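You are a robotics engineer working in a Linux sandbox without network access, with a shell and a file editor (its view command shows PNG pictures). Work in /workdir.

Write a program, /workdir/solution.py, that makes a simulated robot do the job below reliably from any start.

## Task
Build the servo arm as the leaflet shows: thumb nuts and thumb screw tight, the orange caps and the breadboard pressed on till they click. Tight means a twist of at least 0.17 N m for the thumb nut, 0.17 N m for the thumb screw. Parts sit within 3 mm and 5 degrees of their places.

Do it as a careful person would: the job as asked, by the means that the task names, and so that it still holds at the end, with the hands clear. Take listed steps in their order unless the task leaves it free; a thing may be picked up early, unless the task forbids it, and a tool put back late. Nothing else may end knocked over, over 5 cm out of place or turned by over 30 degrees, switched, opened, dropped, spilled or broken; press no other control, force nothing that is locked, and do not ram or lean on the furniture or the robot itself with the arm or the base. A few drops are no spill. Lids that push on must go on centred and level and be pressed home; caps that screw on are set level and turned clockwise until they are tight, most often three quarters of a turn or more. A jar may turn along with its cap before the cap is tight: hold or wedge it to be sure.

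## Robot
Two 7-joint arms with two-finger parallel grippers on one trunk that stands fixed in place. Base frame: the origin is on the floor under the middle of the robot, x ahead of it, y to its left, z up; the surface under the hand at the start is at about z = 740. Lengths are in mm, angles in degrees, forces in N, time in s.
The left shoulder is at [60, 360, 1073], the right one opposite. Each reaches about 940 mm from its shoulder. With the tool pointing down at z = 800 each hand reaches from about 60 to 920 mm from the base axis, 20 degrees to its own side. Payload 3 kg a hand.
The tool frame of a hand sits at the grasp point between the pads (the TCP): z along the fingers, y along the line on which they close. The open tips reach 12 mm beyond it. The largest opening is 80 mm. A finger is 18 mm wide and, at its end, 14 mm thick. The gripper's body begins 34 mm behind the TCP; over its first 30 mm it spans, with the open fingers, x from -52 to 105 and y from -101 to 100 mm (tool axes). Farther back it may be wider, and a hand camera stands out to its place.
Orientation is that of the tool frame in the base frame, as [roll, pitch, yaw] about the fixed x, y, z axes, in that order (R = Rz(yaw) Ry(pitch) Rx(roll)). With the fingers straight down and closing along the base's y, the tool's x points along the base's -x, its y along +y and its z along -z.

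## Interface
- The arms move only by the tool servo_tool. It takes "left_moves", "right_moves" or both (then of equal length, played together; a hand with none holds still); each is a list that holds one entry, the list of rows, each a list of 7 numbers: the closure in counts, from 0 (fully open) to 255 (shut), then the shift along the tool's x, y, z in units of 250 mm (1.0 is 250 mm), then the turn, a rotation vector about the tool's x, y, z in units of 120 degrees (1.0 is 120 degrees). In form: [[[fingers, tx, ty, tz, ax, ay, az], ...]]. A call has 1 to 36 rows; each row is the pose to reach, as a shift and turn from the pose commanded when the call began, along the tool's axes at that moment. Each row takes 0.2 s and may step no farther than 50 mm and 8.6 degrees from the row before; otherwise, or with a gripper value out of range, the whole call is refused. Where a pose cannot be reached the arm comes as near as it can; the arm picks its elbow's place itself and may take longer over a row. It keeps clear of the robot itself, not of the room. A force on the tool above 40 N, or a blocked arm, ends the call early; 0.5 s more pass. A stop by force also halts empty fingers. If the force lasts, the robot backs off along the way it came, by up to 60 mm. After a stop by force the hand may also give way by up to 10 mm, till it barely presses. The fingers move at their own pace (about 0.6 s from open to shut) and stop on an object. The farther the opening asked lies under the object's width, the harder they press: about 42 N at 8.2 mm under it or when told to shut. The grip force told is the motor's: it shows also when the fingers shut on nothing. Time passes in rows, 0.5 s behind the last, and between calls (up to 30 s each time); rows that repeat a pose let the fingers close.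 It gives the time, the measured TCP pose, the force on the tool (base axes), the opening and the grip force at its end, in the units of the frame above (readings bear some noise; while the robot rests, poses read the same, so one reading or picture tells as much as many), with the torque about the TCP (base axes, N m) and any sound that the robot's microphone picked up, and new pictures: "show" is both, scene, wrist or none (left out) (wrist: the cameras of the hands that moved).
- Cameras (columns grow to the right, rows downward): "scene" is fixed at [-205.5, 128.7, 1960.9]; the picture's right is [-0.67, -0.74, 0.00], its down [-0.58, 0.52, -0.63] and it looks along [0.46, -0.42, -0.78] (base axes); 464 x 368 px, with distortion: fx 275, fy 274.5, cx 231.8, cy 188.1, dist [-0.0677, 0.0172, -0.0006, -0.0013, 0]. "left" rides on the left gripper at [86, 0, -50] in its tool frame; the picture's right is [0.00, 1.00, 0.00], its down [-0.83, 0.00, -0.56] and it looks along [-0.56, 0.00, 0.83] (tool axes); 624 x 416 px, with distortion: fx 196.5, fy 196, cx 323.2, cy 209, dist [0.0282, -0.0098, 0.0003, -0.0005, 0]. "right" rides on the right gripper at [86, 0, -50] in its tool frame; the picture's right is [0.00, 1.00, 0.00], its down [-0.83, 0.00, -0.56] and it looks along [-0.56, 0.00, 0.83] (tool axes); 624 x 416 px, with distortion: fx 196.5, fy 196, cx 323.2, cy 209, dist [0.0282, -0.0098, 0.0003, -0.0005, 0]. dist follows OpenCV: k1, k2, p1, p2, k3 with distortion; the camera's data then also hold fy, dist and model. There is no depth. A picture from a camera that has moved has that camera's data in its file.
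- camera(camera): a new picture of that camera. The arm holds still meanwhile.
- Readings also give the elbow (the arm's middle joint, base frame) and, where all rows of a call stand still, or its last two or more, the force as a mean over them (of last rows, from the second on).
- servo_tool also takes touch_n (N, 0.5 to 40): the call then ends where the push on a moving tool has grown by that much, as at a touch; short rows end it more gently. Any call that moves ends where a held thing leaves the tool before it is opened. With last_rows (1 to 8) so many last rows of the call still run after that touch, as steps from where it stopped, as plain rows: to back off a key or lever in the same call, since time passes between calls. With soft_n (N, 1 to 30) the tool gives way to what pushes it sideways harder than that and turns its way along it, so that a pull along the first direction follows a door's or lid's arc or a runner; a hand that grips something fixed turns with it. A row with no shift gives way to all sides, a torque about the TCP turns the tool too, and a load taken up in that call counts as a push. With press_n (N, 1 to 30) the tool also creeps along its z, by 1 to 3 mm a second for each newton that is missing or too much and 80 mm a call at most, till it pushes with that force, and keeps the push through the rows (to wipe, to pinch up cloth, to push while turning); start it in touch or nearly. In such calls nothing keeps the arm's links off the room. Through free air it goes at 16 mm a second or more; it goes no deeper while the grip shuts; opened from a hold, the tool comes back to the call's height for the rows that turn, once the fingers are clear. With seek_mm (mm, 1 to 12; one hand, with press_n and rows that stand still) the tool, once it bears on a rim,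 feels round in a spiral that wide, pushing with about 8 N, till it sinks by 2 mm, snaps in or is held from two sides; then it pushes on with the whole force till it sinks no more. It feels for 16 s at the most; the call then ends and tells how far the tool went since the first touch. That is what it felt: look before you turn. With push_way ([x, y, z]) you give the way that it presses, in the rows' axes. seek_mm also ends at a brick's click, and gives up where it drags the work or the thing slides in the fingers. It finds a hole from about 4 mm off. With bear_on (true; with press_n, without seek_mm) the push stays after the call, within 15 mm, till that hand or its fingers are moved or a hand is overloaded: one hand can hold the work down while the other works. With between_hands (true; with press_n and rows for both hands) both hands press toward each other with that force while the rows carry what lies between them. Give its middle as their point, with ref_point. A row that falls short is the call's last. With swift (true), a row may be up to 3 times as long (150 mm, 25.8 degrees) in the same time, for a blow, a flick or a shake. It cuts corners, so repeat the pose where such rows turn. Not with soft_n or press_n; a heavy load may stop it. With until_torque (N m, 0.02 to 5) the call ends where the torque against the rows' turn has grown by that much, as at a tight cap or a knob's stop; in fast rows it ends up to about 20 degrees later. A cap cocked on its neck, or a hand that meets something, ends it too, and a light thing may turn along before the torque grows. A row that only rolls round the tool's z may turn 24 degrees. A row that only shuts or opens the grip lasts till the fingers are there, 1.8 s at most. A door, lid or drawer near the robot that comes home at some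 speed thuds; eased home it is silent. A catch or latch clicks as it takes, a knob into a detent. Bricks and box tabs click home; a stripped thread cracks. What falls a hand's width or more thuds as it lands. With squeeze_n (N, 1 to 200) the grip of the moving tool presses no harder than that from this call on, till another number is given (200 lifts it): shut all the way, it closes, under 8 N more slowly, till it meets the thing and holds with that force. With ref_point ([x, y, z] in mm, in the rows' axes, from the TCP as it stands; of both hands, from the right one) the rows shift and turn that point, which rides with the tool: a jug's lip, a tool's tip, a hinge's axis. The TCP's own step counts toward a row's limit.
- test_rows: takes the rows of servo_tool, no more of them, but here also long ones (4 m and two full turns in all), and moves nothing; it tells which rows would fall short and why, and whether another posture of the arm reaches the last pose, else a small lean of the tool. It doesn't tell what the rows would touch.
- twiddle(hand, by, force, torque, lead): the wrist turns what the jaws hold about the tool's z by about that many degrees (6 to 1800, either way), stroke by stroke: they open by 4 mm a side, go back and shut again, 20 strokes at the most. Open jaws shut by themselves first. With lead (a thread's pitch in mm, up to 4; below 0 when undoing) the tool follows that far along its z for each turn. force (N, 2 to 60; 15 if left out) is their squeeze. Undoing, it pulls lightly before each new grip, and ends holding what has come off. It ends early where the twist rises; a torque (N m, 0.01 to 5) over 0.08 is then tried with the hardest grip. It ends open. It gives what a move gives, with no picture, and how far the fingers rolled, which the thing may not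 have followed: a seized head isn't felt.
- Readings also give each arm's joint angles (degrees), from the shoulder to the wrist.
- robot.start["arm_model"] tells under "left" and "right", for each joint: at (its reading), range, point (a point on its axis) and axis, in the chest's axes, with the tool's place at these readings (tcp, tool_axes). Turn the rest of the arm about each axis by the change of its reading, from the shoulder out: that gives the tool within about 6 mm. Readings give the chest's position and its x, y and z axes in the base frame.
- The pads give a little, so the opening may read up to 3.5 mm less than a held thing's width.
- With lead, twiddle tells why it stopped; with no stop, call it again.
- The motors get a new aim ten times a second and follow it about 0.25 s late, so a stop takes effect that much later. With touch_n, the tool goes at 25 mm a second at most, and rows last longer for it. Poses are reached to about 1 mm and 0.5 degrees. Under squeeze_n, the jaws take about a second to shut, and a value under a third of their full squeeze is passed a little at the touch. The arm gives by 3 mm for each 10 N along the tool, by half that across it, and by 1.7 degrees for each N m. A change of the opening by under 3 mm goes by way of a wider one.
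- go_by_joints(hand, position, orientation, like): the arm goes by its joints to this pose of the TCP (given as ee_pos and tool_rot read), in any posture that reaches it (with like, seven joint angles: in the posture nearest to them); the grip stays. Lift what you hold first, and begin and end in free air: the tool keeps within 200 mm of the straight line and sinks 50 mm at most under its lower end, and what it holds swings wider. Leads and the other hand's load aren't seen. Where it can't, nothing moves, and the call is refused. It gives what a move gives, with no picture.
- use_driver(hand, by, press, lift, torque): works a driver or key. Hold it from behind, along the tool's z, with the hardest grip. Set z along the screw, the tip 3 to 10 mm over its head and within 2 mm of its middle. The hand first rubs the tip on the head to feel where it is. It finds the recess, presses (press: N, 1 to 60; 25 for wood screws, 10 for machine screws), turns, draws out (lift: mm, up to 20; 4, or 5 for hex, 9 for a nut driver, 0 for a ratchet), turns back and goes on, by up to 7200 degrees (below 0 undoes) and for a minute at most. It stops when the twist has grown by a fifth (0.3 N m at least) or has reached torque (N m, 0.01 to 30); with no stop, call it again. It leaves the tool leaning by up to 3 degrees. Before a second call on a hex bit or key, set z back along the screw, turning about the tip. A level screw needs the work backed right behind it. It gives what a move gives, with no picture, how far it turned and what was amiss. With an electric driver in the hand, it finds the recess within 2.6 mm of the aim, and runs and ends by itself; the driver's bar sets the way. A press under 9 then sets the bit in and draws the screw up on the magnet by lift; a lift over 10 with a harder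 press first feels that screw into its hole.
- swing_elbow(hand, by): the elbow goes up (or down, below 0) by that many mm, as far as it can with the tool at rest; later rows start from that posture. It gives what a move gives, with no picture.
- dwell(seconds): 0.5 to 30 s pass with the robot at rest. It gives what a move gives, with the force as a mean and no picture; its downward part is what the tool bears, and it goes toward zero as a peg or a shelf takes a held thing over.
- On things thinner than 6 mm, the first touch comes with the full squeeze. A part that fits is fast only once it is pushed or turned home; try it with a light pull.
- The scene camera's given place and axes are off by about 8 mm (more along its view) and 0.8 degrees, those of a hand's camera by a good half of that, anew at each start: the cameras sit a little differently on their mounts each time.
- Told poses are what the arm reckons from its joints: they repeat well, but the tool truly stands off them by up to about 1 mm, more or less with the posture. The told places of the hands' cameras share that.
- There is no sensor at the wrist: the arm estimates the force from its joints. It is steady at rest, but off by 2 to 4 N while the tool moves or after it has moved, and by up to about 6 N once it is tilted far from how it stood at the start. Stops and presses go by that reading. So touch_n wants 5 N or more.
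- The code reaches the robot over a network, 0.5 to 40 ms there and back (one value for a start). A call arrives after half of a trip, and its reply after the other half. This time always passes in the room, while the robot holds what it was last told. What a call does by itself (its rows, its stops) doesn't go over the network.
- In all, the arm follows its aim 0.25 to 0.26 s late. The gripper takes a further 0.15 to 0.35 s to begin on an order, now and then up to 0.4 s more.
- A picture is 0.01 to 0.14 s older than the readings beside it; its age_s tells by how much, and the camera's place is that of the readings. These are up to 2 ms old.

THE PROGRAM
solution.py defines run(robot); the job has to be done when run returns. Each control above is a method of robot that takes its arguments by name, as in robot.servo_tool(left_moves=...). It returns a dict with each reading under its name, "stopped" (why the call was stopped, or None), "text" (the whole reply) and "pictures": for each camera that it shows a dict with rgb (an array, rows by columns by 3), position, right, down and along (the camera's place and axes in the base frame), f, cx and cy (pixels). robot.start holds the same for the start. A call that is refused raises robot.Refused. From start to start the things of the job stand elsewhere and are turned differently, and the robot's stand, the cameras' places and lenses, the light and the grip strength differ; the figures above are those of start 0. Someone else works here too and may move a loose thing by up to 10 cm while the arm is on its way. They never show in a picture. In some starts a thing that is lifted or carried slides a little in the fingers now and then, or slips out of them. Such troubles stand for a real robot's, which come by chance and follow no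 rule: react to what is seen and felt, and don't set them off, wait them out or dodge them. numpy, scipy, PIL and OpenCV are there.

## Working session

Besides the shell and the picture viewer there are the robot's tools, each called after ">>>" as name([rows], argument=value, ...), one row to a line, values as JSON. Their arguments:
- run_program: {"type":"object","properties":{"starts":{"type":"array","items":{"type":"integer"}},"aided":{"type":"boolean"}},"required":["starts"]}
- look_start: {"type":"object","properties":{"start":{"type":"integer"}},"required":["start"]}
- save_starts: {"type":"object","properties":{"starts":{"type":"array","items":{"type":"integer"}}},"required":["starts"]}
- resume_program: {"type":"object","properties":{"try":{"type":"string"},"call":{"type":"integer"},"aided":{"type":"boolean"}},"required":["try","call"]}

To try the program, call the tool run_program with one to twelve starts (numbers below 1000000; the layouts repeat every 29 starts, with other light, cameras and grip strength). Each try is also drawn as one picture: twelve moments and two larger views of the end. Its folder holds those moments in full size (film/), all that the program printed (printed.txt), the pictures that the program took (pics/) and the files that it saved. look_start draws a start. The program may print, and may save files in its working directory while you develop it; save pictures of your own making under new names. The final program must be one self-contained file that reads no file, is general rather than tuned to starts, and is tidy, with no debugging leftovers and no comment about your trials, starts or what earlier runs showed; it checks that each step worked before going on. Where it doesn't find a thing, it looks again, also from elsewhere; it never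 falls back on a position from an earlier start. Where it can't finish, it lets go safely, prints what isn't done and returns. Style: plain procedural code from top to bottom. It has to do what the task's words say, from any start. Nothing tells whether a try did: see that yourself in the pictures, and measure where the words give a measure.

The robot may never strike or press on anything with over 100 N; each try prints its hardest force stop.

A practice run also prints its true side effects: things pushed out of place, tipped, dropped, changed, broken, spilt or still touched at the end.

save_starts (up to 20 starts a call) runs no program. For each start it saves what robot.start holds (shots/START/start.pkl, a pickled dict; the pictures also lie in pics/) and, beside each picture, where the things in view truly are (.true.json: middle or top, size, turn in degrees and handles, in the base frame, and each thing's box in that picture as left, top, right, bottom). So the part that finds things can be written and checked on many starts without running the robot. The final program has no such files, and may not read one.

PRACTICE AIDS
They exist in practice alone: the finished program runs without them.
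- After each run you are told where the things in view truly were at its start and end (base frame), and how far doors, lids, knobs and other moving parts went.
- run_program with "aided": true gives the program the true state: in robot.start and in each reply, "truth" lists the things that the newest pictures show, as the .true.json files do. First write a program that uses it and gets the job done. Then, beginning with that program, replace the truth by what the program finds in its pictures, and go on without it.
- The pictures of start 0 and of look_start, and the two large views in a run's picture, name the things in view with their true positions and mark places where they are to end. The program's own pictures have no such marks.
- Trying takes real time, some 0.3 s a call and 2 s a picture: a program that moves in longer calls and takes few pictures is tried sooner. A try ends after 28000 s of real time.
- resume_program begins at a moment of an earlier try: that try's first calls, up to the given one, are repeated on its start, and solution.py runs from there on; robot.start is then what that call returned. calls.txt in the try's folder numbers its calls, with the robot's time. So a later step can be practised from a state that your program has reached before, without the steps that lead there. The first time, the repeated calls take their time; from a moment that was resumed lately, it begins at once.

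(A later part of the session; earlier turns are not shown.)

```bash
cd /workdir && mkdir -p view && python3 -c "
import pickle,cv2
d=pickle.load(open('shots/0/start.pkl','rb'))
for k,v in d['pictures'].items():
    im=v['rgb'][:,:,::-1]
    if k!='scene': im=im[::-1,::-1]
    cv2.imwrite(f'view/{k}.png',cv2.resize(im,None,fx=2.5,fy=2.5,interpolation=cv2.INTER_CUBIC))
"
```

```text
(no output)
```

View /workdir/view/scene.png

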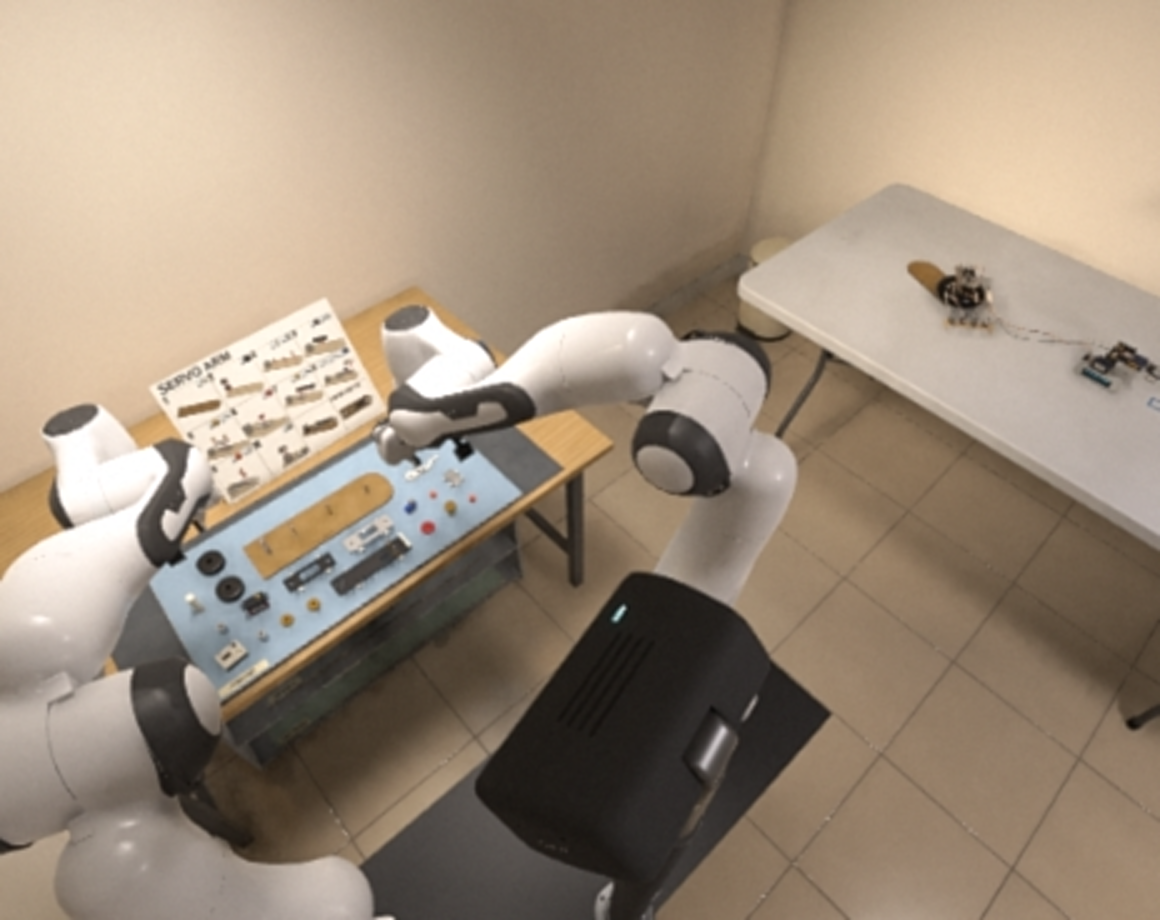

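View /workdir/view/right.png

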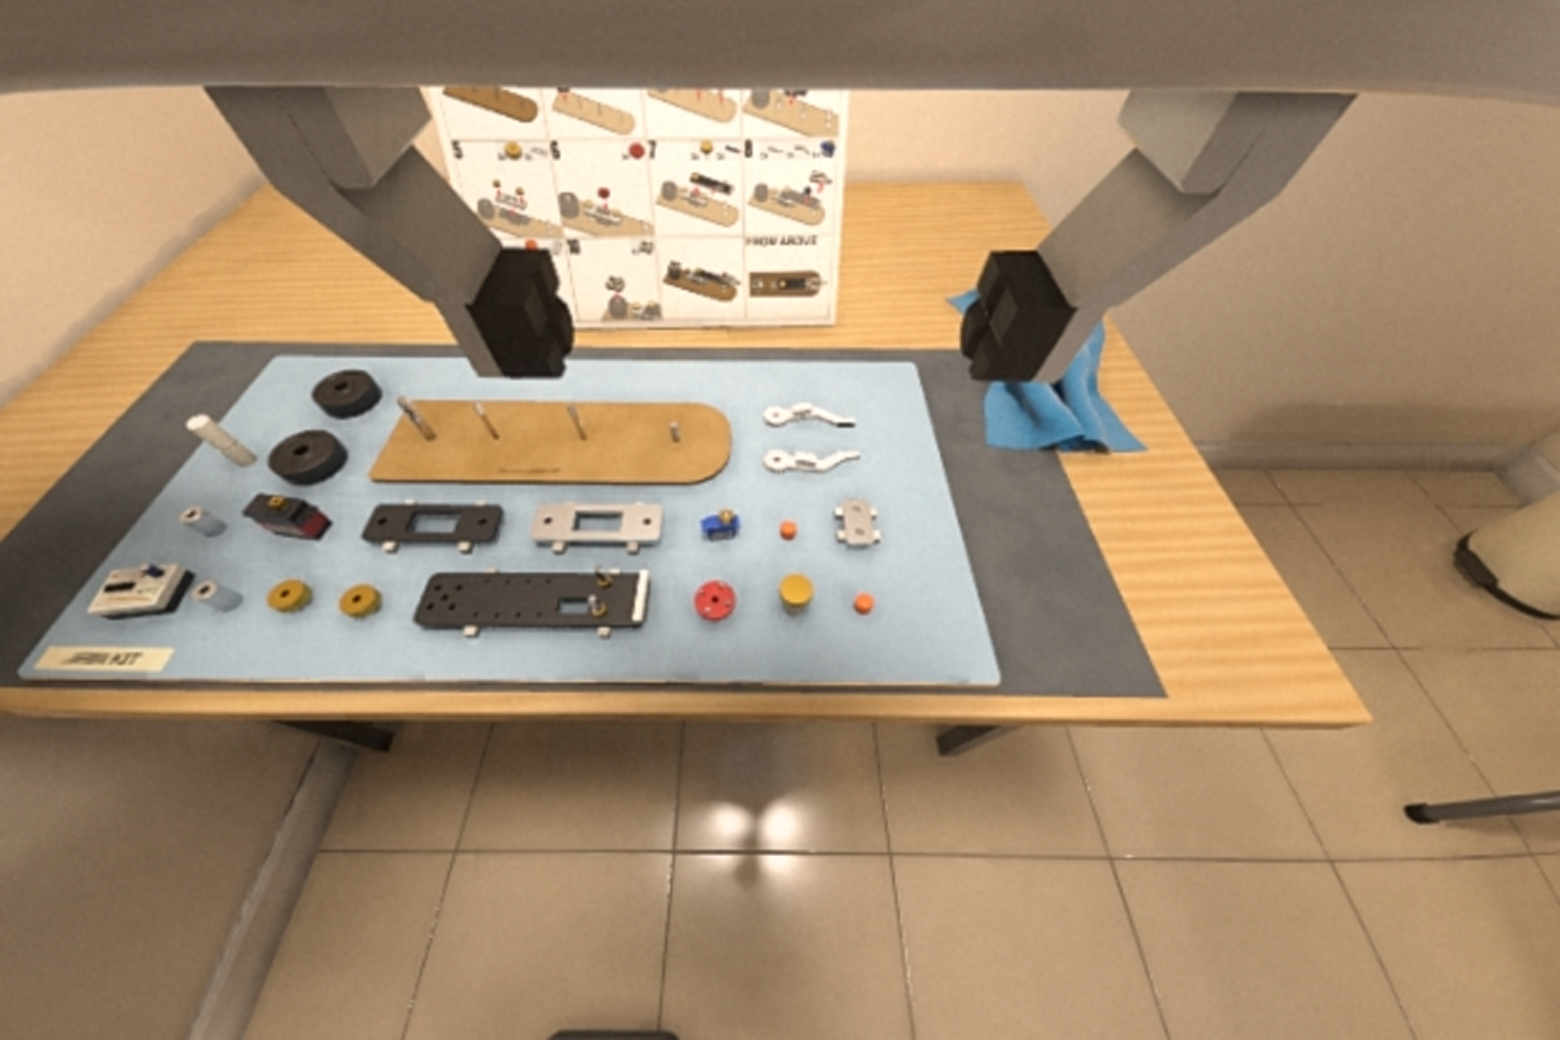

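```bash
cd /workdir && mkdir -p dev && cat > dev/geo.py <<'E'
import numpy as np, cv2, pickle, json
def K(p): return np.array([[p['f'],0,p['cx']],[0,p.get('fy',p['f']),p['cy']],[0,0,1.]])
def Rc(p): return np.array([p['right'],p['down'],p['along']],float)
def ray(p,uv):
    uv=np.asarray(uv,float).reshape(-1,1,2)
    n=cv2.undistortPoints(uv,K(p),np.asarray(p['dist'],float)).reshape(-1,2)
    d=np.c_[n,np.ones(len(n))]@Rc(p)
    return d/np.linalg.norm(d,axis=1,keepdims=True)
def proj(p,X):
    X=np.asarray(X,float); sh=X.shape[:-1]
    c=(X.reshape(-1,3)-np.asarray(p['position']))@Rc(p).T
    x=c[:,0]/c[:,2]; y=c[:,1]/c[:,2]; r2=x*x+y*y
    k1,k2,p1,p2,k3=p['dist']
    s=1+k1*r2+k2*r2*r2+k3*r2**3
    u=p['f']*(x*s+2*p1*x*y+p2*(r2+2*x*x))+p['cx']
    v=p['fy']*(y*s+p1*(r2+2*y*y)+2*p2*x*y)+p['cy']
    bad=(c[:,2]<1)|(r2>4.5)
    u[bad]=-1e4; v[bad]=-1e4
    return np.c_[u,v].reshape(sh+(2,))
def onz(p,uv,z):
    d=ray(p,uv); o=np.asarray(p['position'])
    return o+d*((z-o[2])/d[:,2:3])
def tri(obs):
    A=np.zeros((3,3));b=np.zeros(3)
    for p,uv in obs:
        d=ray(p,uv)[0]; M=np.eye(3)-np.outer(d,d); A+=M; b+=M@np.asarray(p['position'])
    return np.linalg.solve(A,b)
def plane_view(p,o,eu,ev,w,h,s):
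    """o: top-left point, eu/ev unit axes, w,h in mm, s px/mm"""
    u,v=np.meshgrid(np.arange(int(w*s))/s,np.arange(int(h*s))/s)
    X=np.asarray(o,float)+u[...,None]*np.asarray(eu)+v[...,None]*np.asarray(ev)
    m=proj(p,X).astype(np.float32)
    return cv2.remap(p['rgb'],m[...,0],m[...,1],cv2.INTER_CUBIC)
def top(p,x,y,z,r,s,ry=None):
    ry=ry or r
    return plane_view(p,[x+r,y+ry,z],[0,-1,0],[-1,0,0],2*ry,2*r,s)
def save(n,im): cv2.imwrite(n,im[:,:,::-1] if im.ndim==3 else im)
def loadpic(fn):
    p=json.load(open(fn[:-4]+'.json')); p['rgb']=cv2.imread(fn)[:,:,::-1].copy()
    for k in ('position','right','down','along','dist'): p[k]=np.array(p[k],float)
    return p
E
python3 - <<'E'
import sys; sys.path.insert(0,'dev')
from geo import *
d=pickle.load(open('shots/0/start.pkl','rb')); P=d['pictures']
r=P['right']; s=P['scene']; l=P['left']
def rr(x,y): return (623-x/2.5,415-y/2.5)
print('bottom right',onz(r,rr(835,325),745), tri([(r,rr(835,325)),(s,(388/2.5,412/2.5))]))
print('bottom left',onz(s,(228/2.5,503/2.5),745), onz(l,(278,251),745))
for z in (900,950,1000):
  print(z,onz(s,(326/2.5,299/2.5),z),onz(s,(149/2.5,385/2.5),z))
E
```

```text
bottom right [[ 984.6368955  -317.68640409  745.        ]] [ 961.98627547 -307.15897373  756.79197763]
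bottom left [[972.90169765 112.41496159 745.        ]] [[963.27855169  95.39600687 745.        ]]
900 [[1263.97948565 -344.11870893  900.        ]] [[1262.30475972  109.66686202  900.        ]]
950 [[1194.72321806 -321.83485989  950.        ]] [[1193.12742163  110.56388992  950.        ]]
1000 [[1125.46695047 -299.55101085 1000.        ]] [[1123.95008353  111.46091782 1000.        ]]
```

```bash
cd /workdir && cat > dev/mv.py <<'E'
import numpy as np, pickle
from scipy.spatial.transform import Rotation as Rot
def rot(rpy): return Rot.from_euler('xyz',rpy,degrees=True).as_matrix()
def down(yaw=0,pitch=0,roll=0):
    return Rot.from_euler('z',yaw,degrees=True).as_matrix()@Rot.from_euler('y',-pitch,degrees=True).as_matrix()@Rot.from_euler('x',roll,degrees=True).as_matrix()@np.diag([-1.,1,-1])
class Bot:
    def __init__(s,robot):
        s.r=robot; s.last=robot.start; s.grip={'left':0,'right':0}; s.shots=[]
    def pose(s,h): return np.array(s.last[h+'_ee_pos']),rot(s.last[h+'_tool_rot'])
    def move(s,h,p,R=None,grip=None,step=45,hold=0,**kw):
        if grip is not None: s.grip[h]=grip
        p0,R0=s.pose(h)
        if R is None: R=R0
        d=R0.T@(np.array(p,float)-p0); w=Rot.from_matrix(R0.T@R).as_rotvec(degrees=True)
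        n=int(max(1,np.ceil(np.linalg.norm(d)/step),np.ceil(np.linalg.norm(w)/8)))
        n=min(n,36-hold)
        rows=[[s.grip[h],*(d*k/n/250),*(w*k/n/120)] for k in list(range(1,n+1))+[n]*hold]
        s.last=s.r.servo_tool(**{h+'_moves':[[list(map(float,r)) for r in rows]]},**kw)
        return s.last
    def shot(s,c,tag=''):
        r=s.r.camera(camera=c); p=r['pictures'][c]; p=dict(p); p['tag']=tag; p['cam']=c; p['truth']=r.get('truth')
        if c!='scene': p['tcp'],p['R']=s.pose(c)
        s.shots.append(p); return p
    def dump(s,n='shots.pkl'): pickle.dump(s.shots,open(n,'wb'))
E
cat > solution.py <<'E'
import sys,os
sys.path.insert(0,'/workdir/dev')
print(os.getcwd(), os.path.exists('/workdir/dev'))
E
cat dev/mv.py >> solution.py
cat >> solution.py <<'E'
def run(robot):
    b=Bot(robot)
    print(robot.start.get('truth'))
    for h,ys in (('right',(-260,-160,-80)),('left',(50,-30))):
        for y in ys:
            for x,z,a in ((900,960,45),(900,900,35),(890,850,25)):
                r=b.move(h,[x,y,z],down(0,a))
                print(h,[x,y,z,a],r[h+'_ee_pos'],r[h+'_tool_rot'],r['stopped'])
                b.shot(h,'leaf')
        b.move(h,[800,ys[0],950],down())
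        b.move(h,[600,np.sign(ys[0])*400,1000],down())
    print(r['text'])
    b.dump()
E
```

```text
(no output)
```

>>> run_program(starts=[0], aided=true)

```text
start 0: the program ran to its end; ended at 28 s after 34 calls; force stops 0; side effects: none; picture: runs/004_start0/film.png
truly, at the start (base frame, mm): fibreboard arm base middle [790.0, -25.0, 778.0], turned -90.0 degrees; counterweight middle [762.0, 201.0, 759.0], turned -90.0 degrees; spacer sleeve middle [620.0, 197.0, 761.0], turned -90.0 degrees; counterweight middle [848.0, 205.0, 759.0], turned -90.0 degrees; spacer sleeve middle [688.0, 250.0, 761.0], turned -90.0 degrees; black servo mount middle [690.0, 60.0, 759.0], turned -90.0 degrees; pan servo middle [689.0, 175.0, 771.0], turned -98.0 degrees; silver servo clamp middle [690.0, -80.0, 761.0], turned -90.0 degrees; glide post middle [765.0, 267.0, 775.0], turned -90.0 degrees; servo horn middle [620.0, -183.0, 757.0], turned -70.0 degrees; arm boom middle [620.0, -44.0, 772.0], turned -90.0 degrees; claw servo middle [687.0, -185.0, 764.0], turned -80.0 degrees; left claw finger middle [828.0, -270.0, 756.0], turned -90.0 degrees; right claw finger middle [767.0, -270.0, 756.0], turned -90.0 degrees; claw cover middle [695.0, -303.0, 759.0], turned -90.0 degrees; thumb nut middle [618.0, 90.0, 756.0], turned -90.0 degrees
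truly, at the end (base frame, mm): fibreboard arm base middle [790.0, -25.0, 778.0], turned -90.0 degrees; counterweight middle [762.0, 201.0, 759.0], turned -90.0 degrees; counterweight middle [848.0, 205.0, 759.0], turned -90.0 degrees; black servo mount middle [690.0, 60.0, 759.0], turned -90.0 degrees; pan servo middle [689.0, 175.0, 771.0], turned -98.0 degrees; silver servo clamp middle [690.0, -80.0, 761.0], turned -90.0 degrees; glide post middle [765.0, 267.0, 775.0], turned -90.0 degrees; servo horn middle [620.0, -183.0, 757.0], turned -70.0 degrees; arm boom middle [620.0, -44.0, 772.0], turned -90.0 degrees; claw servo middle [687.0, -185.0, 764.0], turned -80.0 degrees; left claw finger middle [828.0, -270.0, 756.0], turned -90.0 degrees; right claw finger middle [767.0, -270.0, 756.0], turned -90.0 degrees; claw cover middle [695.0, -303.0, 759.0], turned -90.0 degrees; thumb nut middle [618.0, 90.0, 756.0], turned -90.0 degrees; thumb nut middle [622.0, 146.0, 756.0], turned -90.0 degrees; controller breadboard middle [625.0, 261.0, 763.0], turned -82.0 degrees
.0, 23.0, 14.0], 'yaw': -90.0, 'tilt': 0, 'foot_top_z': [749.0, 763.0]}, {'name': 'right claw finger', 'centre': [767.0, -270.0, 756.0], 'size': [92.0, 23.0, 14.0], 'yaw': -90.0, 'tilt': 0, 'foot_top_z': [749.0, 763.0]}, {'name': 'claw cover', 'centre': [695.0, -303.0, 759.0], 'size': [24.0, 46.0, 4.0], 'yaw': -90.0, 'tilt': 0, 'foot_top_z': [757.0, 761.0]}, {'name': 'thumb nut', 'centre': [618.0, 90.0, 756.0], 'size': [25.0, 25.0, 14.0], 'yaw': -90.0, 'tilt': 0, 'foot_top_z': [749.0, 763.0]}]
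right [900, -260, 960, 45] [900.2, -259.0, 960.1] [-180.0, 44.7, -179.9] None
right [900, -260, 900, 35] [900.5, -260.3, 899.8] [179.8, 35.3, 180.0] None
right [890, -260, 850, 25] [890.2, -260.0, 850.1] [180.0, 25.3, 179.6] None
right [900, -160, 960, 45] [900.2, -160.7, 958.3] [-179.8, 44.6, -179.4] None
right [900, -160, 900, 35] [900.1, -160.0, 901.2] [-179.9, 35.2, -179.9] None
right [890, -160, 850, 25] [890.2, -158.9, 849.5] [179.8, 25.0, 179.8] None
right [900, -80, 960, 45] [899.1, -79.8, 960.6] [-179.7, 44.9, 179.9] None
right [900, -80, 900, 35] [900.6, -80.0, 899.5] [179.9, 35.2, -179.9] None
right [890, -80, 850, 25] [890.3, -79.9, 849.8] [179.9, 24.8, -179.8] None
left [900, 50, 960, 45] [899.6, 49.9, 962.5] [180.0, 44.8, -179.8] None
left [900, 50, 900, 35] [900.5, 50.0, 897.4] [180.0, 35.1, 179.8] None
left [890, 50, 850, 25] [893.4, 50.7, 868.8] [-180.0, 29.1, 179.8] None
left [900, -30, 960, 45] [895.8, -3.1, 931.2] [-180.0, 40.1, 180.0] None
left [900, -30, 900, 35] [895.1, -3.6, 929.2] [-179.6, 39.8, -179.7] None
left [890, -30, 850, 25] [893.7, -3.3, 927.4] [-180.0, 39.4, 180.0] None
time: 23.6
left_ee_pos: [893.7, -3.3, 927.4]
left_tool_rot: [-180.0, 39.4, 180.0]
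left_ft_force: [-0.7, -0.1, -1.1]
left_torque: [0.13, -0.26, 0.06]
left_gripper_width: 80.1
left_finger_force: 0.1
left_joint angles: [28.8, 79.7, -13.2, 24.0, -8.7, 42.0, 35.2]
left_elbow: [354.0, 219.8, 1050.1]
left hand out of reach, approached as far as the arm can: row 1 (row 1: the arm is stretched; short by 39.0 mm and 7.0 degrees)
right_ee_pos: [601.0, -399.4, 1000.6]
right_tool_rot: [-179.8, 0.0, 179.9]
right_ft_force: [-0.7, -0.2, -1.1]
right_torque: [0.24, 0.03, -0.17]
right_gripper_width: 80.1
right_finger_force: 0.3
right_joint angles: [-4.2, 3.8, 0.1, 124.9, -0.3, 51.3, -3.8]
right_elbow: [163.0, -366.9, 1382.9]
left joints allow a turn about the tool's z of: [250.0, -90.0]
chest position: [0.2, -0.0, 1073.0]
chest axes: [[1.0, 0.0, 0.0], [0.0, 1.0, 0.0], [0.0, 0.0, 1.0]]
```

```bash
cd /workdir && ls -R runs/004_start0 | head -60; head -c 600 runs/004_start0/printed.txt; cat runs/004_start0/calls.txt | cut -c1-200 | head; python3 - <<'E'
import sys; sys.path.insert(0,'dev')
from geo import *
S=pickle.load(open('runs/004_start0/shots.pkl','rb'))
ims=[s['rgb'][::-1,::-1] for s in S[:12]]
save('view/m.png',np.vstack([np.hstack(ims[i:i+3]) for i in range(0,12,3)]))
E
```

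```text
runs/004_start0:
calls.txt
film
film.png
pics
printed.txt
shots.pkl
solution.py

runs/004_start0/film:
00_0s.png
01_6s.png
02_6s.png
03_12s.png
04_12s.png
05_17s.png
06_17s.png
07_22s.png
08_22s.png
09_28s.png
10_28s.png
11_28s.png

runs/004_start0/pics:
000_left.json
000_left.png
000_right.json
000_right.png
000_scene.json
000_scene.png
002_right.json
002_right.png
004_right.json
004_right.png
006_right.json
006_right.png
009_right.json
009_right.png
011_right.json
011_right.png
013_right.json
013_right.png
015_right.json
015_right.png
018_right.json
018_right.png
020_right.json
020_right.png
025_left.json
025_left.png
027_left.json
027_left.png
029_left.json
029_left.png
032_left.json
032_left.png
034_left.json
034_left.png
036_left.json
036_left.png
/workdir/runs/004_start0 True
[{'name': 'fibreboard arm base', 'centre': [790.0, -25.0, 778.0], 'size': [330.0, 104.0, 58.0], 'yaw': -90.0, 'tilt': 0, 'foot_top_z': [749.0, 807.0]}, {'name': 'counterweight', 'centre': [762.0, 201.0, 759.0], 'size': [56.0, 56.0, 20.0], 'yaw': -90.0, 'tilt': 0, 'foot_top_z': [749.0, 769.0]}, {'name': 'spacer sleeve', 'centre': [620.0, 197.0, 761.0], 'size': [16.0, 15.0, 24.0], 'yaw': -90.0, 'tilt': 0, 'foot_top_z': [749.0, 773.0]}, {'name': 'counterweight', 'centre': [848.0, 205.0, 759.0], 'size': [56.0, 56.0, 20.0], 'yaw': -90.0, 'tilt': 0, 'foot_top_z': [749.01 2.5 s servo_tool
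2 2.5 s camera
3 3.4 s servo_tool
4 3.4 s camera
5 4.3 s servo_tool
6 4.3 s camera
7 6.4 s servo_tool
8 6.4 s camera
9 7.4 s servo_tool
10 7.4 s camera
```

View /workdir/view/m.png

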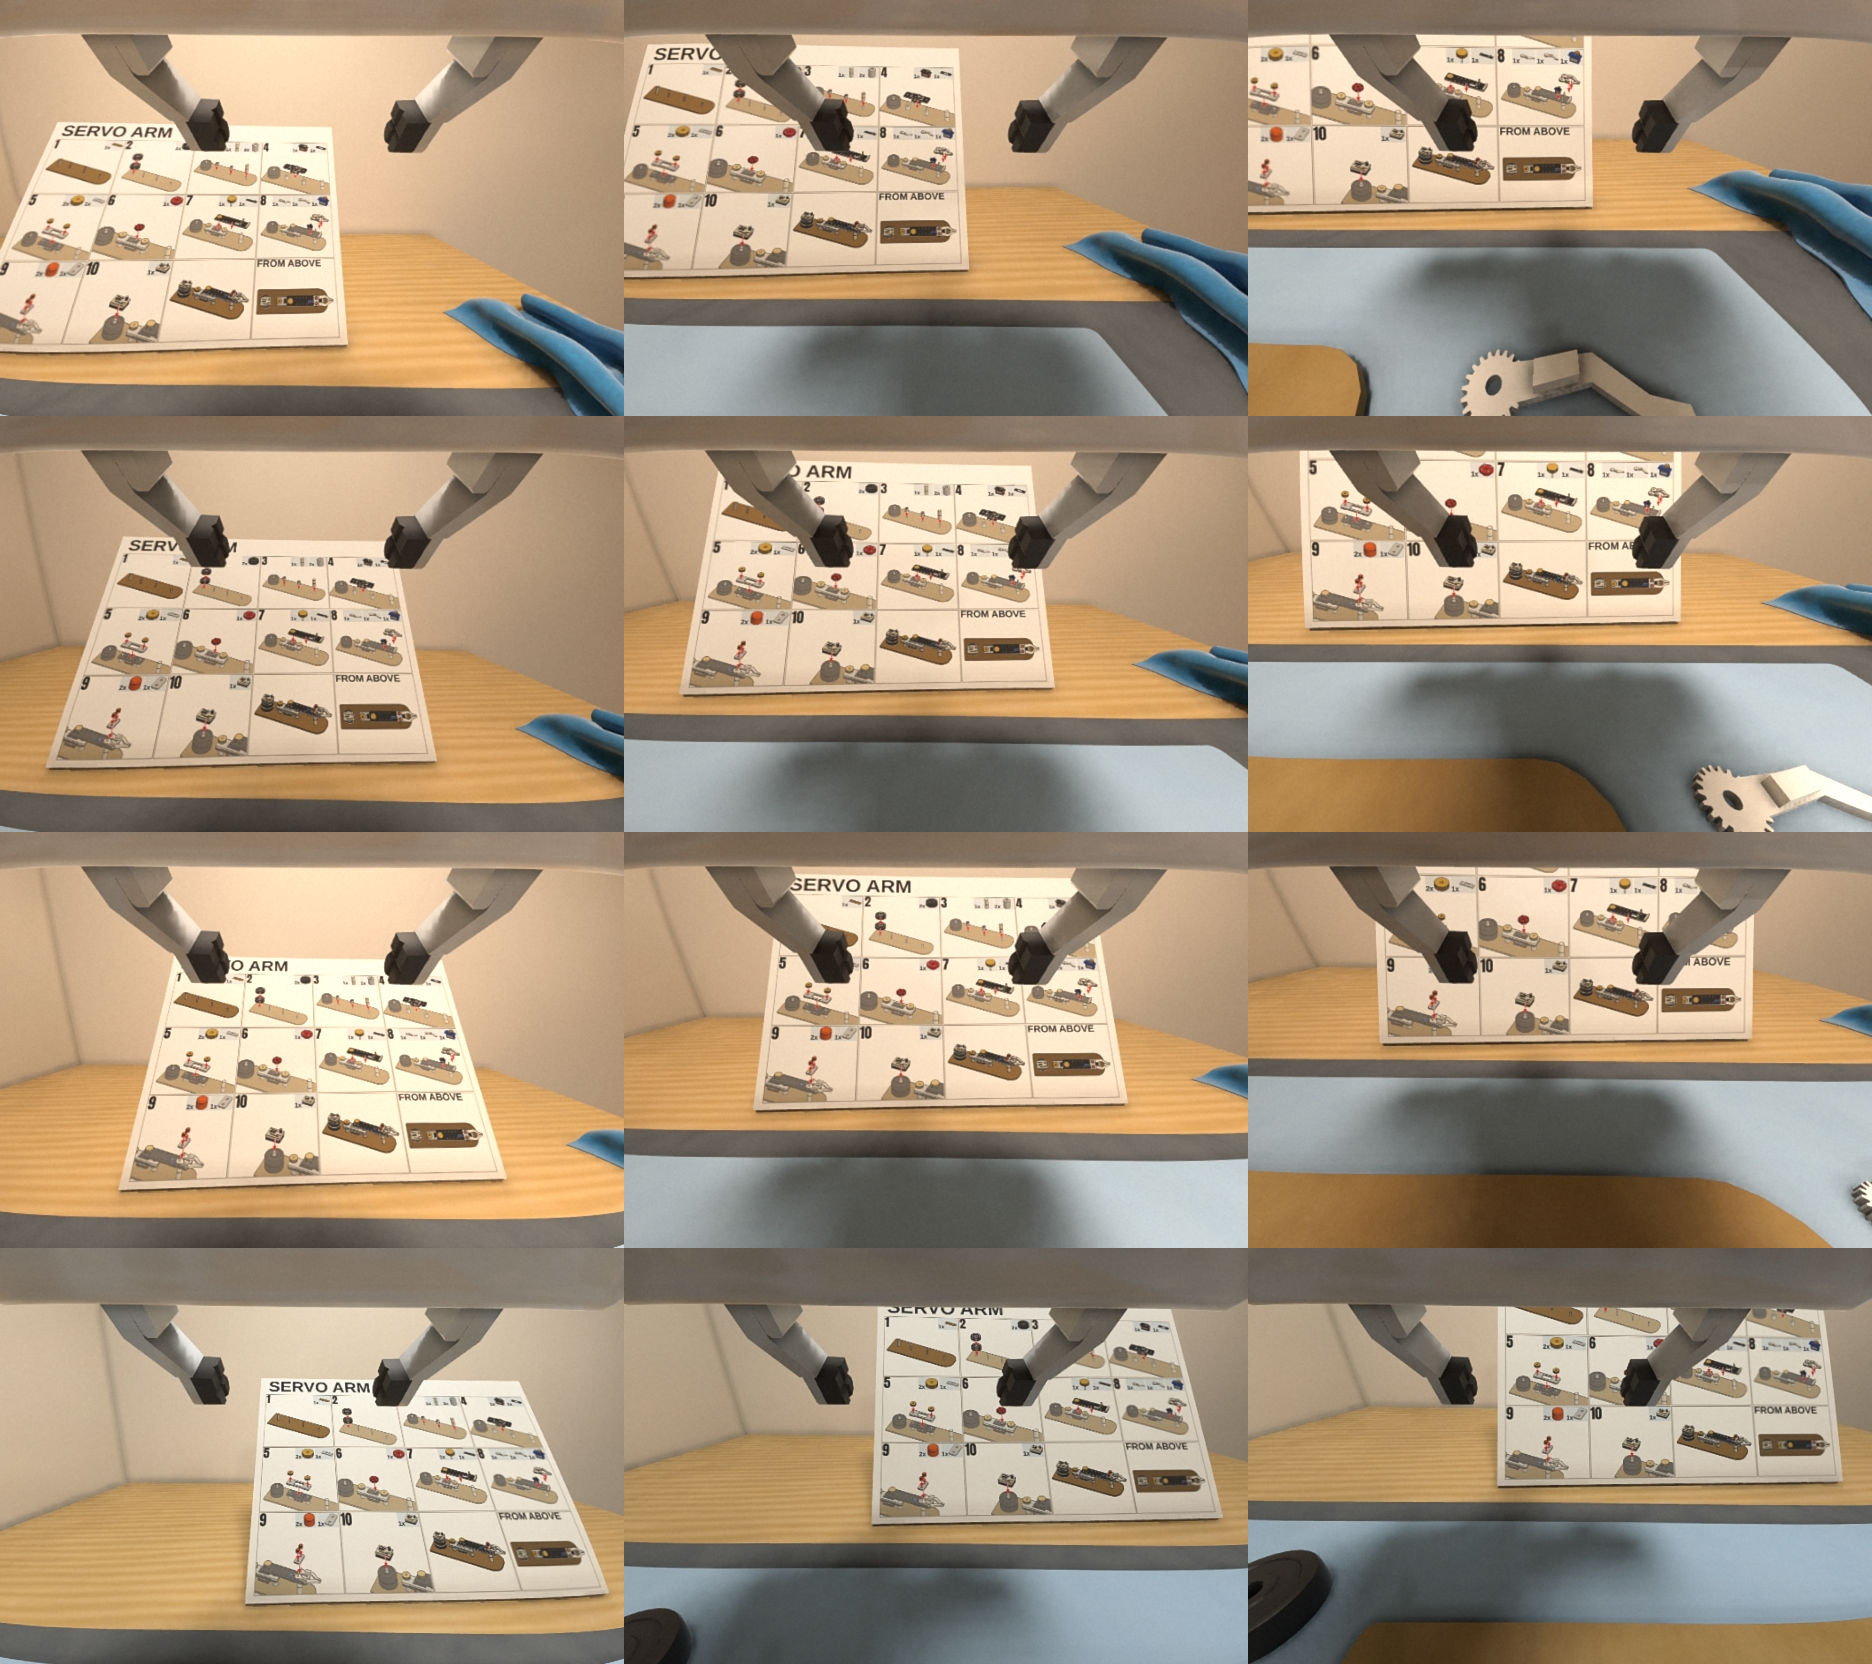

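```bash
cd /workdir && python3 - <<'E'
import sys; sys.path.insert(0,'dev')
from geo import *
S=pickle.load(open('runs/004_start0/shots.pkl','rb'))
def o(i,x,y): 
    x-=624*(i%3); y-=416*(i//3); return (S[i],(623-x,415-y))
print(tri([o(0,347,345),o(3,436,760),o(6,505,1178),o(7,1127,1103),o(2,1592,207),o(9,607,1593)]))
print(tri([o(3,47,767),o(6,120,1189),o(7,755,1109),o(9,245,1603),o(8,1380,1042)]))
print(tri([o(0,331,127),o(1,959,49),o(4,1031,466)]))
print(tri([o(0,58,122),o(3,124,537),o(9,262,1379),o(1,646,44)]))
E
cat > solution.py <<'E'
import sys,os
sys.path.insert(0,'/workdir/dev')
from mv import *
def run(robot):
    b=Bot(robot)
    rng=np.random.default_rng(0)
    b.move('left',[600,450,1000],down())
    h='right'
    # camera on the far/top side of the hand
    b.move(h,[750,-250,1000],down())
    for R in (down(90),down(180-1e-3)):
        r=b.move(h,[750,-250,1000],R); print(r['right_joint angles'],r['right_tool_rot'])
    F=np.diag([-1.,-1,1])
    for a,x,z in ((65,900,880),(80,940,900),(85,960,960),(70,930,850),(75,950,930)):
        for y in (-280,-220,-160,-100,-40,0):
            yaw=np.degrees(np.arctan2(y+360,900))
            R=down(yaw,a)@F
            p=[x-0.25*max(0,y+200),y,z]
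            r=b.move(h,p,R)
            print(h,p,a,r[h+'_ee_pos'],r[h+'_tool_rot'],r['stopped'])
            b.shot(h,'leaf')
    print(r['text'])
    b.dump()
E
```

```text
[ 997.65723561 -314.83218897  734.26027577]
[978.41568909 107.03476919 740.70775047]
[1136.60041641 -308.48262832  998.4017617 ]
[1121.03770275  106.93734956  999.01632789]
```

>>> run_program(starts=[0])

```text
start 0: the program ran to its end; ended at 49 s after 64 calls; force stops 0; side effects: none; picture: runs/005_start0/film.png
truly, at the start (base frame, mm): fibreboard arm base middle [790.0, -25.0, 778.0], turned -90.0 degrees; counterweight middle [762.0, 201.0, 759.0], turned -90.0 degrees; spacer sleeve middle [620.0, 197.0, 761.0], turned -90.0 degrees; counterweight middle [848.0, 205.0, 759.0], turned -90.0 degrees; spacer sleeve middle [688.0, 250.0, 761.0], turned -90.0 degrees; black servo mount middle [690.0, 60.0, 759.0], turned -90.0 degrees; pan servo middle [689.0, 175.0, 771.0], turned -98.0 degrees; silver servo clamp middle [690.0, -80.0, 761.0], turned -90.0 degrees; glide post middle [765.0, 267.0, 775.0], turned -90.0 degrees; servo horn middle [620.0, -183.0, 757.0], turned -70.0 degrees; arm boom middle [620.0, -44.0, 772.0], turned -90.0 degrees; claw servo middle [687.0, -185.0, 764.0], turned -80.0 degrees; left claw finger middle [828.0, -270.0, 756.0], turned -90.0 degrees; right claw finger middle [767.0, -270.0, 756.0], turned -90.0 degrees; claw cover middle [695.0, -303.0, 759.0], turned -90.0 degrees; thumb nut middle [618.0, 90.0, 756.0], turned -90.0 degrees
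truly, at the end (base frame, mm): fibreboard arm base middle [790.0, -25.0, 778.0], turned -90.0 degrees; counterweight middle [762.0, 201.0, 759.0], turned -90.0 degrees; spacer sleeve middle [620.0, 197.0, 761.0], turned -90.0 degrees; counterweight middle [848.0, 205.0, 759.0], turned -90.0 degrees; spacer sleeve middle [688.0, 250.0, 761.0], turned -90.0 degrees; black servo mount middle [690.0, 60.0, 759.0], turned -90.0 degrees; pan servo middle [689.0, 175.0, 771.0], turned -98.0 degrees; silver servo clamp middle [690.0, -80.0, 761.0], turned -90.0 degrees; glide post middle [765.0, 267.0, 775.0], turned -90.0 degrees; servo horn middle [620.0, -183.0, 757.0], turned -70.0 degrees; arm boom middle [620.0, -44.0, 772.0], turned -90.0 degrees; claw servo middle [687.0, -185.0, 764.0], turned -80.0 degrees; left claw finger middle [828.0, -270.0, 756.0], turned -90.0 degrees; right claw finger middle [767.0, -270.0, 756.0], turned -90.0 degrees; claw cover middle [695.0, -303.0, 759.0], turned -90.0 degrees; thumb nut middle [618.0, 90.0, 756.0], turned -90.0 degrees
right [940.0, -220, 900] 80 [939.4, -219.3, 899.1] [179.1, -80.1, 9.7] None
right [930.0, -160, 900] 80 [930.4, -160.8, 899.8] [179.2, -80.1, 13.2] None
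right [915.0, -100, 900] 80 [914.2, -99.5, 900.6] [-178.1, -79.8, 14.3] None
right [900.0, -40, 900] 80 [900.1, -40.5, 899.5] [179.4, -79.9, 20.3] None
right [890.0, 0, 900] 80 [889.9, 0.3, 900.1] [-178.9, -80.1, 20.8] None
right [960.0, -280, 960] 85 [959.9, -278.4, 962.1] [178.1, -85.1, 7.0] None
right [960.0, -220, 960] 85 [960.0, -220.4, 959.0] [-179.9, -85.0, 8.7] None
right [950.0, -160, 960] 85 [950.2, -161.8, 959.9] [-178.5, -85.0, 11.1] None
right [935.0, -100, 960] 85 [934.6, -99.2, 959.8] [176.5, -85.2, 19.6] None
right [920.0, -40, 960] 85 [920.9, -50.6, 961.4] [-176.8, -84.9, 15.6] None
right [910.0, 0, 960] 85 [915.8, -34.1, 962.2] [-179.6, -84.6, 19.5] None
right [930.0, -280, 850] 70 [929.4, -278.4, 849.8] [-178.8, -70.2, 4.2] None
right [930.0, -220, 850] 70 [930.2, -221.0, 849.0] [-179.9, -69.8, 8.4] None
right [920.0, -160, 850] 70 [919.7, -159.3, 849.7] [179.0, -70.1, 13.5] None
right [905.0, -100, 850] 70 [905.4, -101.3, 849.2] [179.9, -69.8, 16.1] None
right [890.0, -40, 850] 70 [890.0, -40.2, 851.3] [179.7, -69.9, 19.8] None
right [880.0, 0, 850] 70 [879.6, 0.3, 849.6] [-179.9, -70.2, 21.6] None
right [950.0, -280, 930] 75 [951.4, -280.3, 929.2] [-179.4, -75.0, 4.9] None
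right [950.0, -220, 930] 75 [950.5, -220.5, 929.9] [-179.3, -75.1, 8.0] None
right [940.0, -160, 930] 75 [940.1, -158.8, 929.9] [179.8, -74.9, 12.9] None
right [925.0, -100, 930] 75 [925.2, -100.0, 930.0] [-180.0, -74.9, 15.9] None
right [910.0, -40, 930] 75 [909.6, -40.2, 929.7] [179.7, -74.9, 20.1] None
right [900.0, 0, 930] 75 [900.3, -0.1, 930.4] [179.6, -74.9, 22.0] None
time: 48.6
left_ee_pos: [599.9, 449.9, 1000.1]
left_tool_rot: [-180.0, 0.0, 179.9]
left_ft_force: [-1.5, 0.2, -0.3]
left_torque: [0.11, -0.39, 0.0]
left_gripper_width: 80.1
left_finger_force: 0.0
left_joint angles: [-4.2, 4.6, -5.3, 123.9, 0.5, 51.5, -9.9]
left_elbow: [165.8, 375.1, 1381.1]
right_ee_pos: [900.3, -0.1, 930.4]
right_tool_rot: [179.6, -74.9, 22.0]
right_ft_force: [0.4, -1.6, 0.3]
right_torque: [0.35, 0.08, 0.0]
right_gripper_width: 80.1
right_finger_force: 0.0
right_joint angles: [28.7, 87.0, -45.0, 30.7, -31.2, -14.9, -105.2]
right_elbow: [367.2, -257.9, 1030.9]
right joints allow a turn about the tool's z of: [350.0, -110.0]
chest position: [0.2, 0.1, 1073.0]
chest axes: [[1.0, 0.0, 0.0], [0.0, 1.0, -0.0001], [0.0, 0.0001, 1.0]]
```

```bash
cd /workdir && cat > /tmp/fuse.py <<'E'
import sys; sys.path.insert(0,'dev')
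from geo import *
S=pickle.load(open('runs/005_start0/shots.pkl','rb'))
S0=pickle.load(open('runs/004_start0/shots.pkl','rb'))
ims=[s['rgb'] for s in (S[0],S[3],S[12],S[16],S[18],S[22])]
save('view/m.png',np.vstack([np.hstack(ims[i:i+3]) for i in range(0,6,3)]))
E
python3 /tmp/fuse.py
```

```text
(no output)
```

View /workdir/view/m.png

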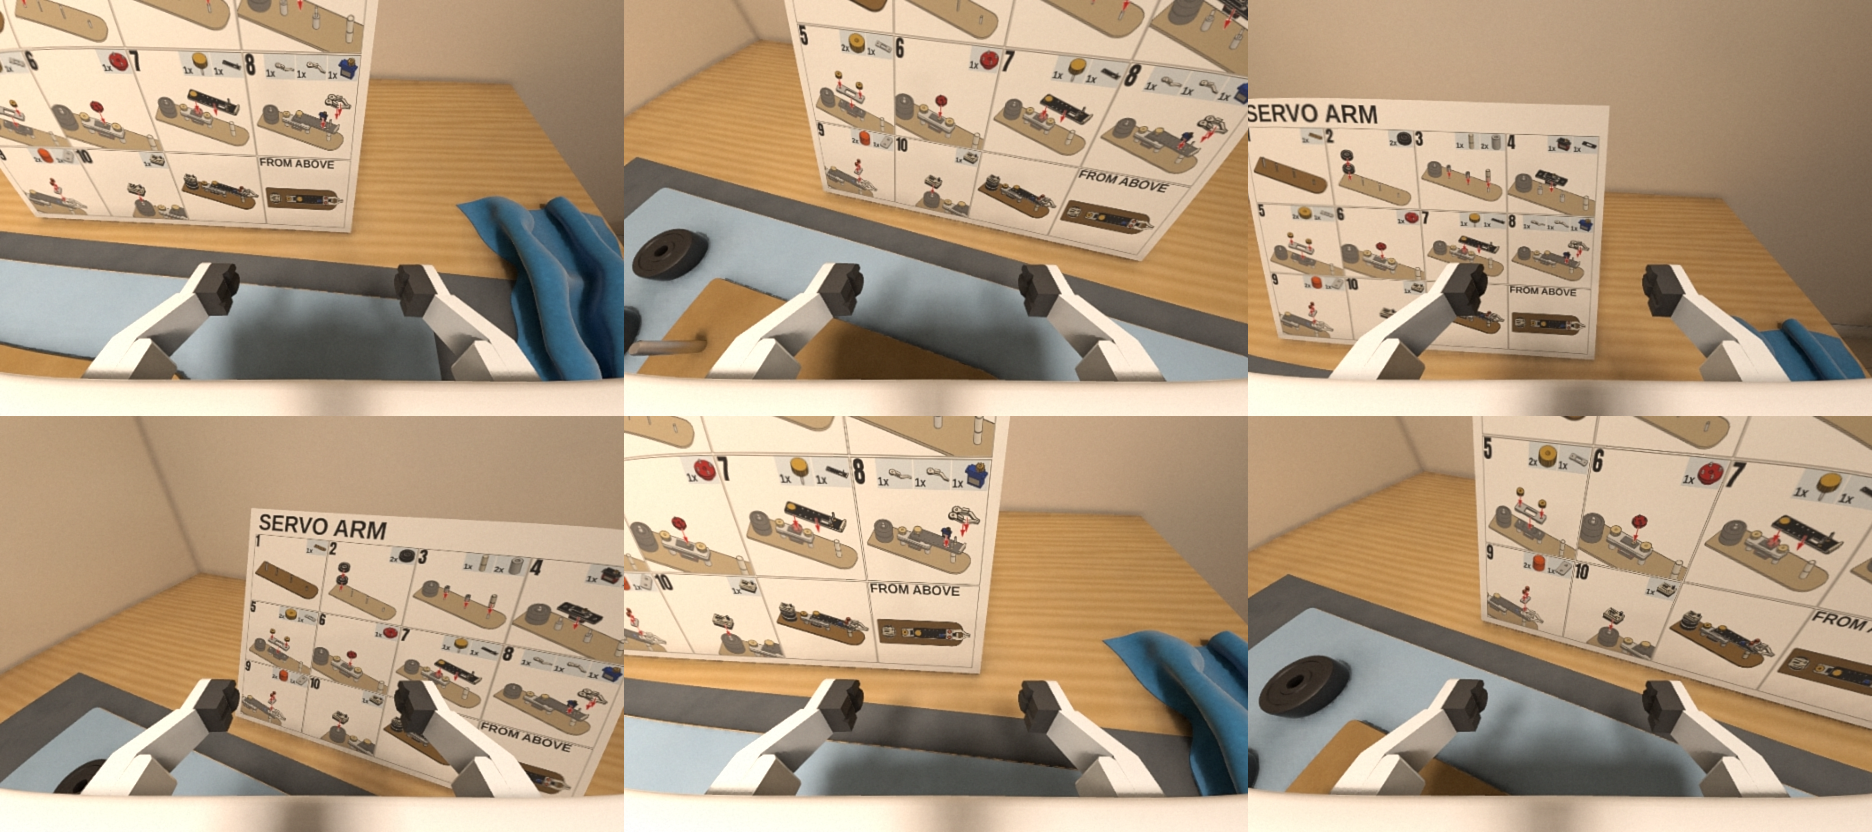

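```bash
cd /workdir && cat > /tmp/fuse.py <<'E'
import sys; sys.path.insert(0,'dev')
from geo import *
S=pickle.load(open('runs/005_start0/shots.pkl','rb'))+pickle.load(open('runs/004_start0/shots.pkl','rb'))[:9]
BR=np.array([993,-312,738.]);BL=np.array([978,107,740.]);TR=np.array([1134,-308,998.]);TL=np.array([1120,108,999.])
eu=(TR-TL+BR-BL); eu/=np.linalg.norm(eu); ev=(BL-TL+BR-TR); ev-=eu*(ev@eu); ev/=np.linalg.norm(ev)
s=6
ref=S[30+7]
def fingermask(p):
    m=np.ones((416,624),np.uint8)*255
    cv2.fillPoly(m,[np.array([[70,416],[70,365],[195,255],[245,255],[245,320],[190,375],[450,375],[390,320],[390,255],[445,255],[560,365],[624,365],[624,416]]),np.array([[0,370],[624,370],[624,416],[0,416]])],0)
    m[370:]=0; m[:2]=0;m[:,:2]=0;m[:,-2:]=0
    q=dict(p); q['rgb']=m; return q
out=[]
for r in range(3):
  for c in range(4):
    o=TL+eu*(5+c*100.5)+ev*(33+r*85); W,H=110,95
    cen=o+eu*55+ev*47
    L=[]
    for p in S:
        m=plane_view(fingermask(p),o,eu,ev,W,H,1)>200
        if m.mean()<0.75: continue
        q=proj(p,np.array([cen,cen+eu,cen+ev])); a=abs(np.linalg.det(q[1:]-q[0]))
        L.append((a*m.mean()**3,p))
    L.sort(key=lambda t:-t[0]); L=L[:8]
    acc=0;ws=0;g0=None
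    for a,p in L:
        im=plane_view(p,o,eu,ev,W,H,s).astype(np.float32); m=(plane_view(fingermask(p),o,eu,ev,W,H,s)>200).astype(np.float32)
        im*=235/np.percentile(im[m>0],70,axis=0)
        g=cv2.GaussianBlur(im.mean(2),(0,0),3)
        if g0 is None: g0=g
        else:
            Hm=np.eye(3,dtype=np.float32)
            try:
                for sg in (25,10,3):
                    cc,Hm=cv2.findTransformECC(cv2.GaussianBlur(g0,(0,0),sg),cv2.GaussianBlur(g,(0,0),sg),Hm,cv2.MOTION_HOMOGRAPHY,(3,40,1e-5),(m*255).astype(np.uint8),1)
            except Exception as e: continue
            if cc<0.93: continue
            im=cv2.warpPerspective(im,Hm,im.shape[1::-1],flags=cv2.INTER_CUBIC+cv2.WARP_INVERSE_MAP); m=cv2.warpPerspective(m,Hm,m.shape[::-1],flags=cv2.WARP_INVERSE_MAP)
        acc=acc+im*(m*a**2)[...,None]; ws=ws+m*a**2
    im=acc/(ws[...,None]+1e-6)
    im=im+1.2*(im-cv2.GaussianBlur(im,(0,0),4))
    out.append(np.clip(im,0,255).astype(np.uint8)); print(r,c,[round(a,2) for a,_ in L])
for k in range(3):
    save(f'view/leaf{k}.png',np.vstack([np.hstack(out[4*k:4*k+2]),np.hstack(out[4*k+2:4*k+4])]))
E
python3 /tmp/fuse.py
```

```text
0 0 [np.float64(0.96), np.float64(0.95), np.float64(0.92), np.float64(0.91), np.float64(0.89), np.float64(0.89), np.float64(0.86), np.float64(0.86)]
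0 1 [np.float64(1.41), np.float64(1.3), np.float64(1.23), np.float64(1.15), np.float64(1.15), np.float64(1.11), np.float64(1.08), np.float64(1.07)]
0 2 [np.float64(1.76), np.float64(1.61), np.float64(1.44), np.float64(1.32), np.float64(1.28), np.float64(1.23), np.float64(1.23), np.float64(1.18)]
0 3 [np.float64(1.63), np.float64(1.48), np.float64(1.41), np.float64(1.36), np.float64(1.29), np.float64(1.28), np.float64(1.22), np.float64(1.2)]
1 0 [np.float64(1.26), np.float64(1.17), np.float64(1.16), np.float64(1.14), np.float64(0.97), np.float64(0.95), np.float64(0.91), np.float64(0.9)]
1 1 [np.float64(1.8), np.float64(1.55), np.float64(1.45), np.float64(1.4), np.float64(1.36), np.float64(1.29), np.float64(1.26), np.float64(1.13)]
1 2 [np.float64(1.83), np.float64(1.82), np.float64(1.6), np.float64(1.57), np.float64(1.53), np.float64(1.48), np.float64(1.29), np.float64(1.24)]
1 3 [np.float64(2.0), np.float64(1.77), np.float64(1.58), np.float64(1.34), np.float64(1.32), np.float64(1.31), np.float64(1.21), np.float64(1.1)]
2 0 [np.float64(0.89), np.float64(0.88), np.float64(0.8), np.float64(0.78), np.float64(0.77), np.float64(0.72), np.float64(0.71), np.float64(0.67)]
2 1 [np.float64(0.88), np.float64(0.86), np.float64(0.84), np.float64(0.83), np.float64(0.82), np.float64(0.8), np.float64(0.79), np.float64(0.78)]
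2 2 [np.float64(1.2), np.float64(0.93), np.float64(0.86), np.float64(0.85), np.float64(0.83), np.float64(0.82), np.float64(0.8), np.float64(0.8)]
2 3 [np.float64(1.07), np.float64(0.85), np.float64(0.79), np.float64(0.78), np.float64(0.78), np.float64(0.77), np.float64(0.74), np.float64(0.73)]
```

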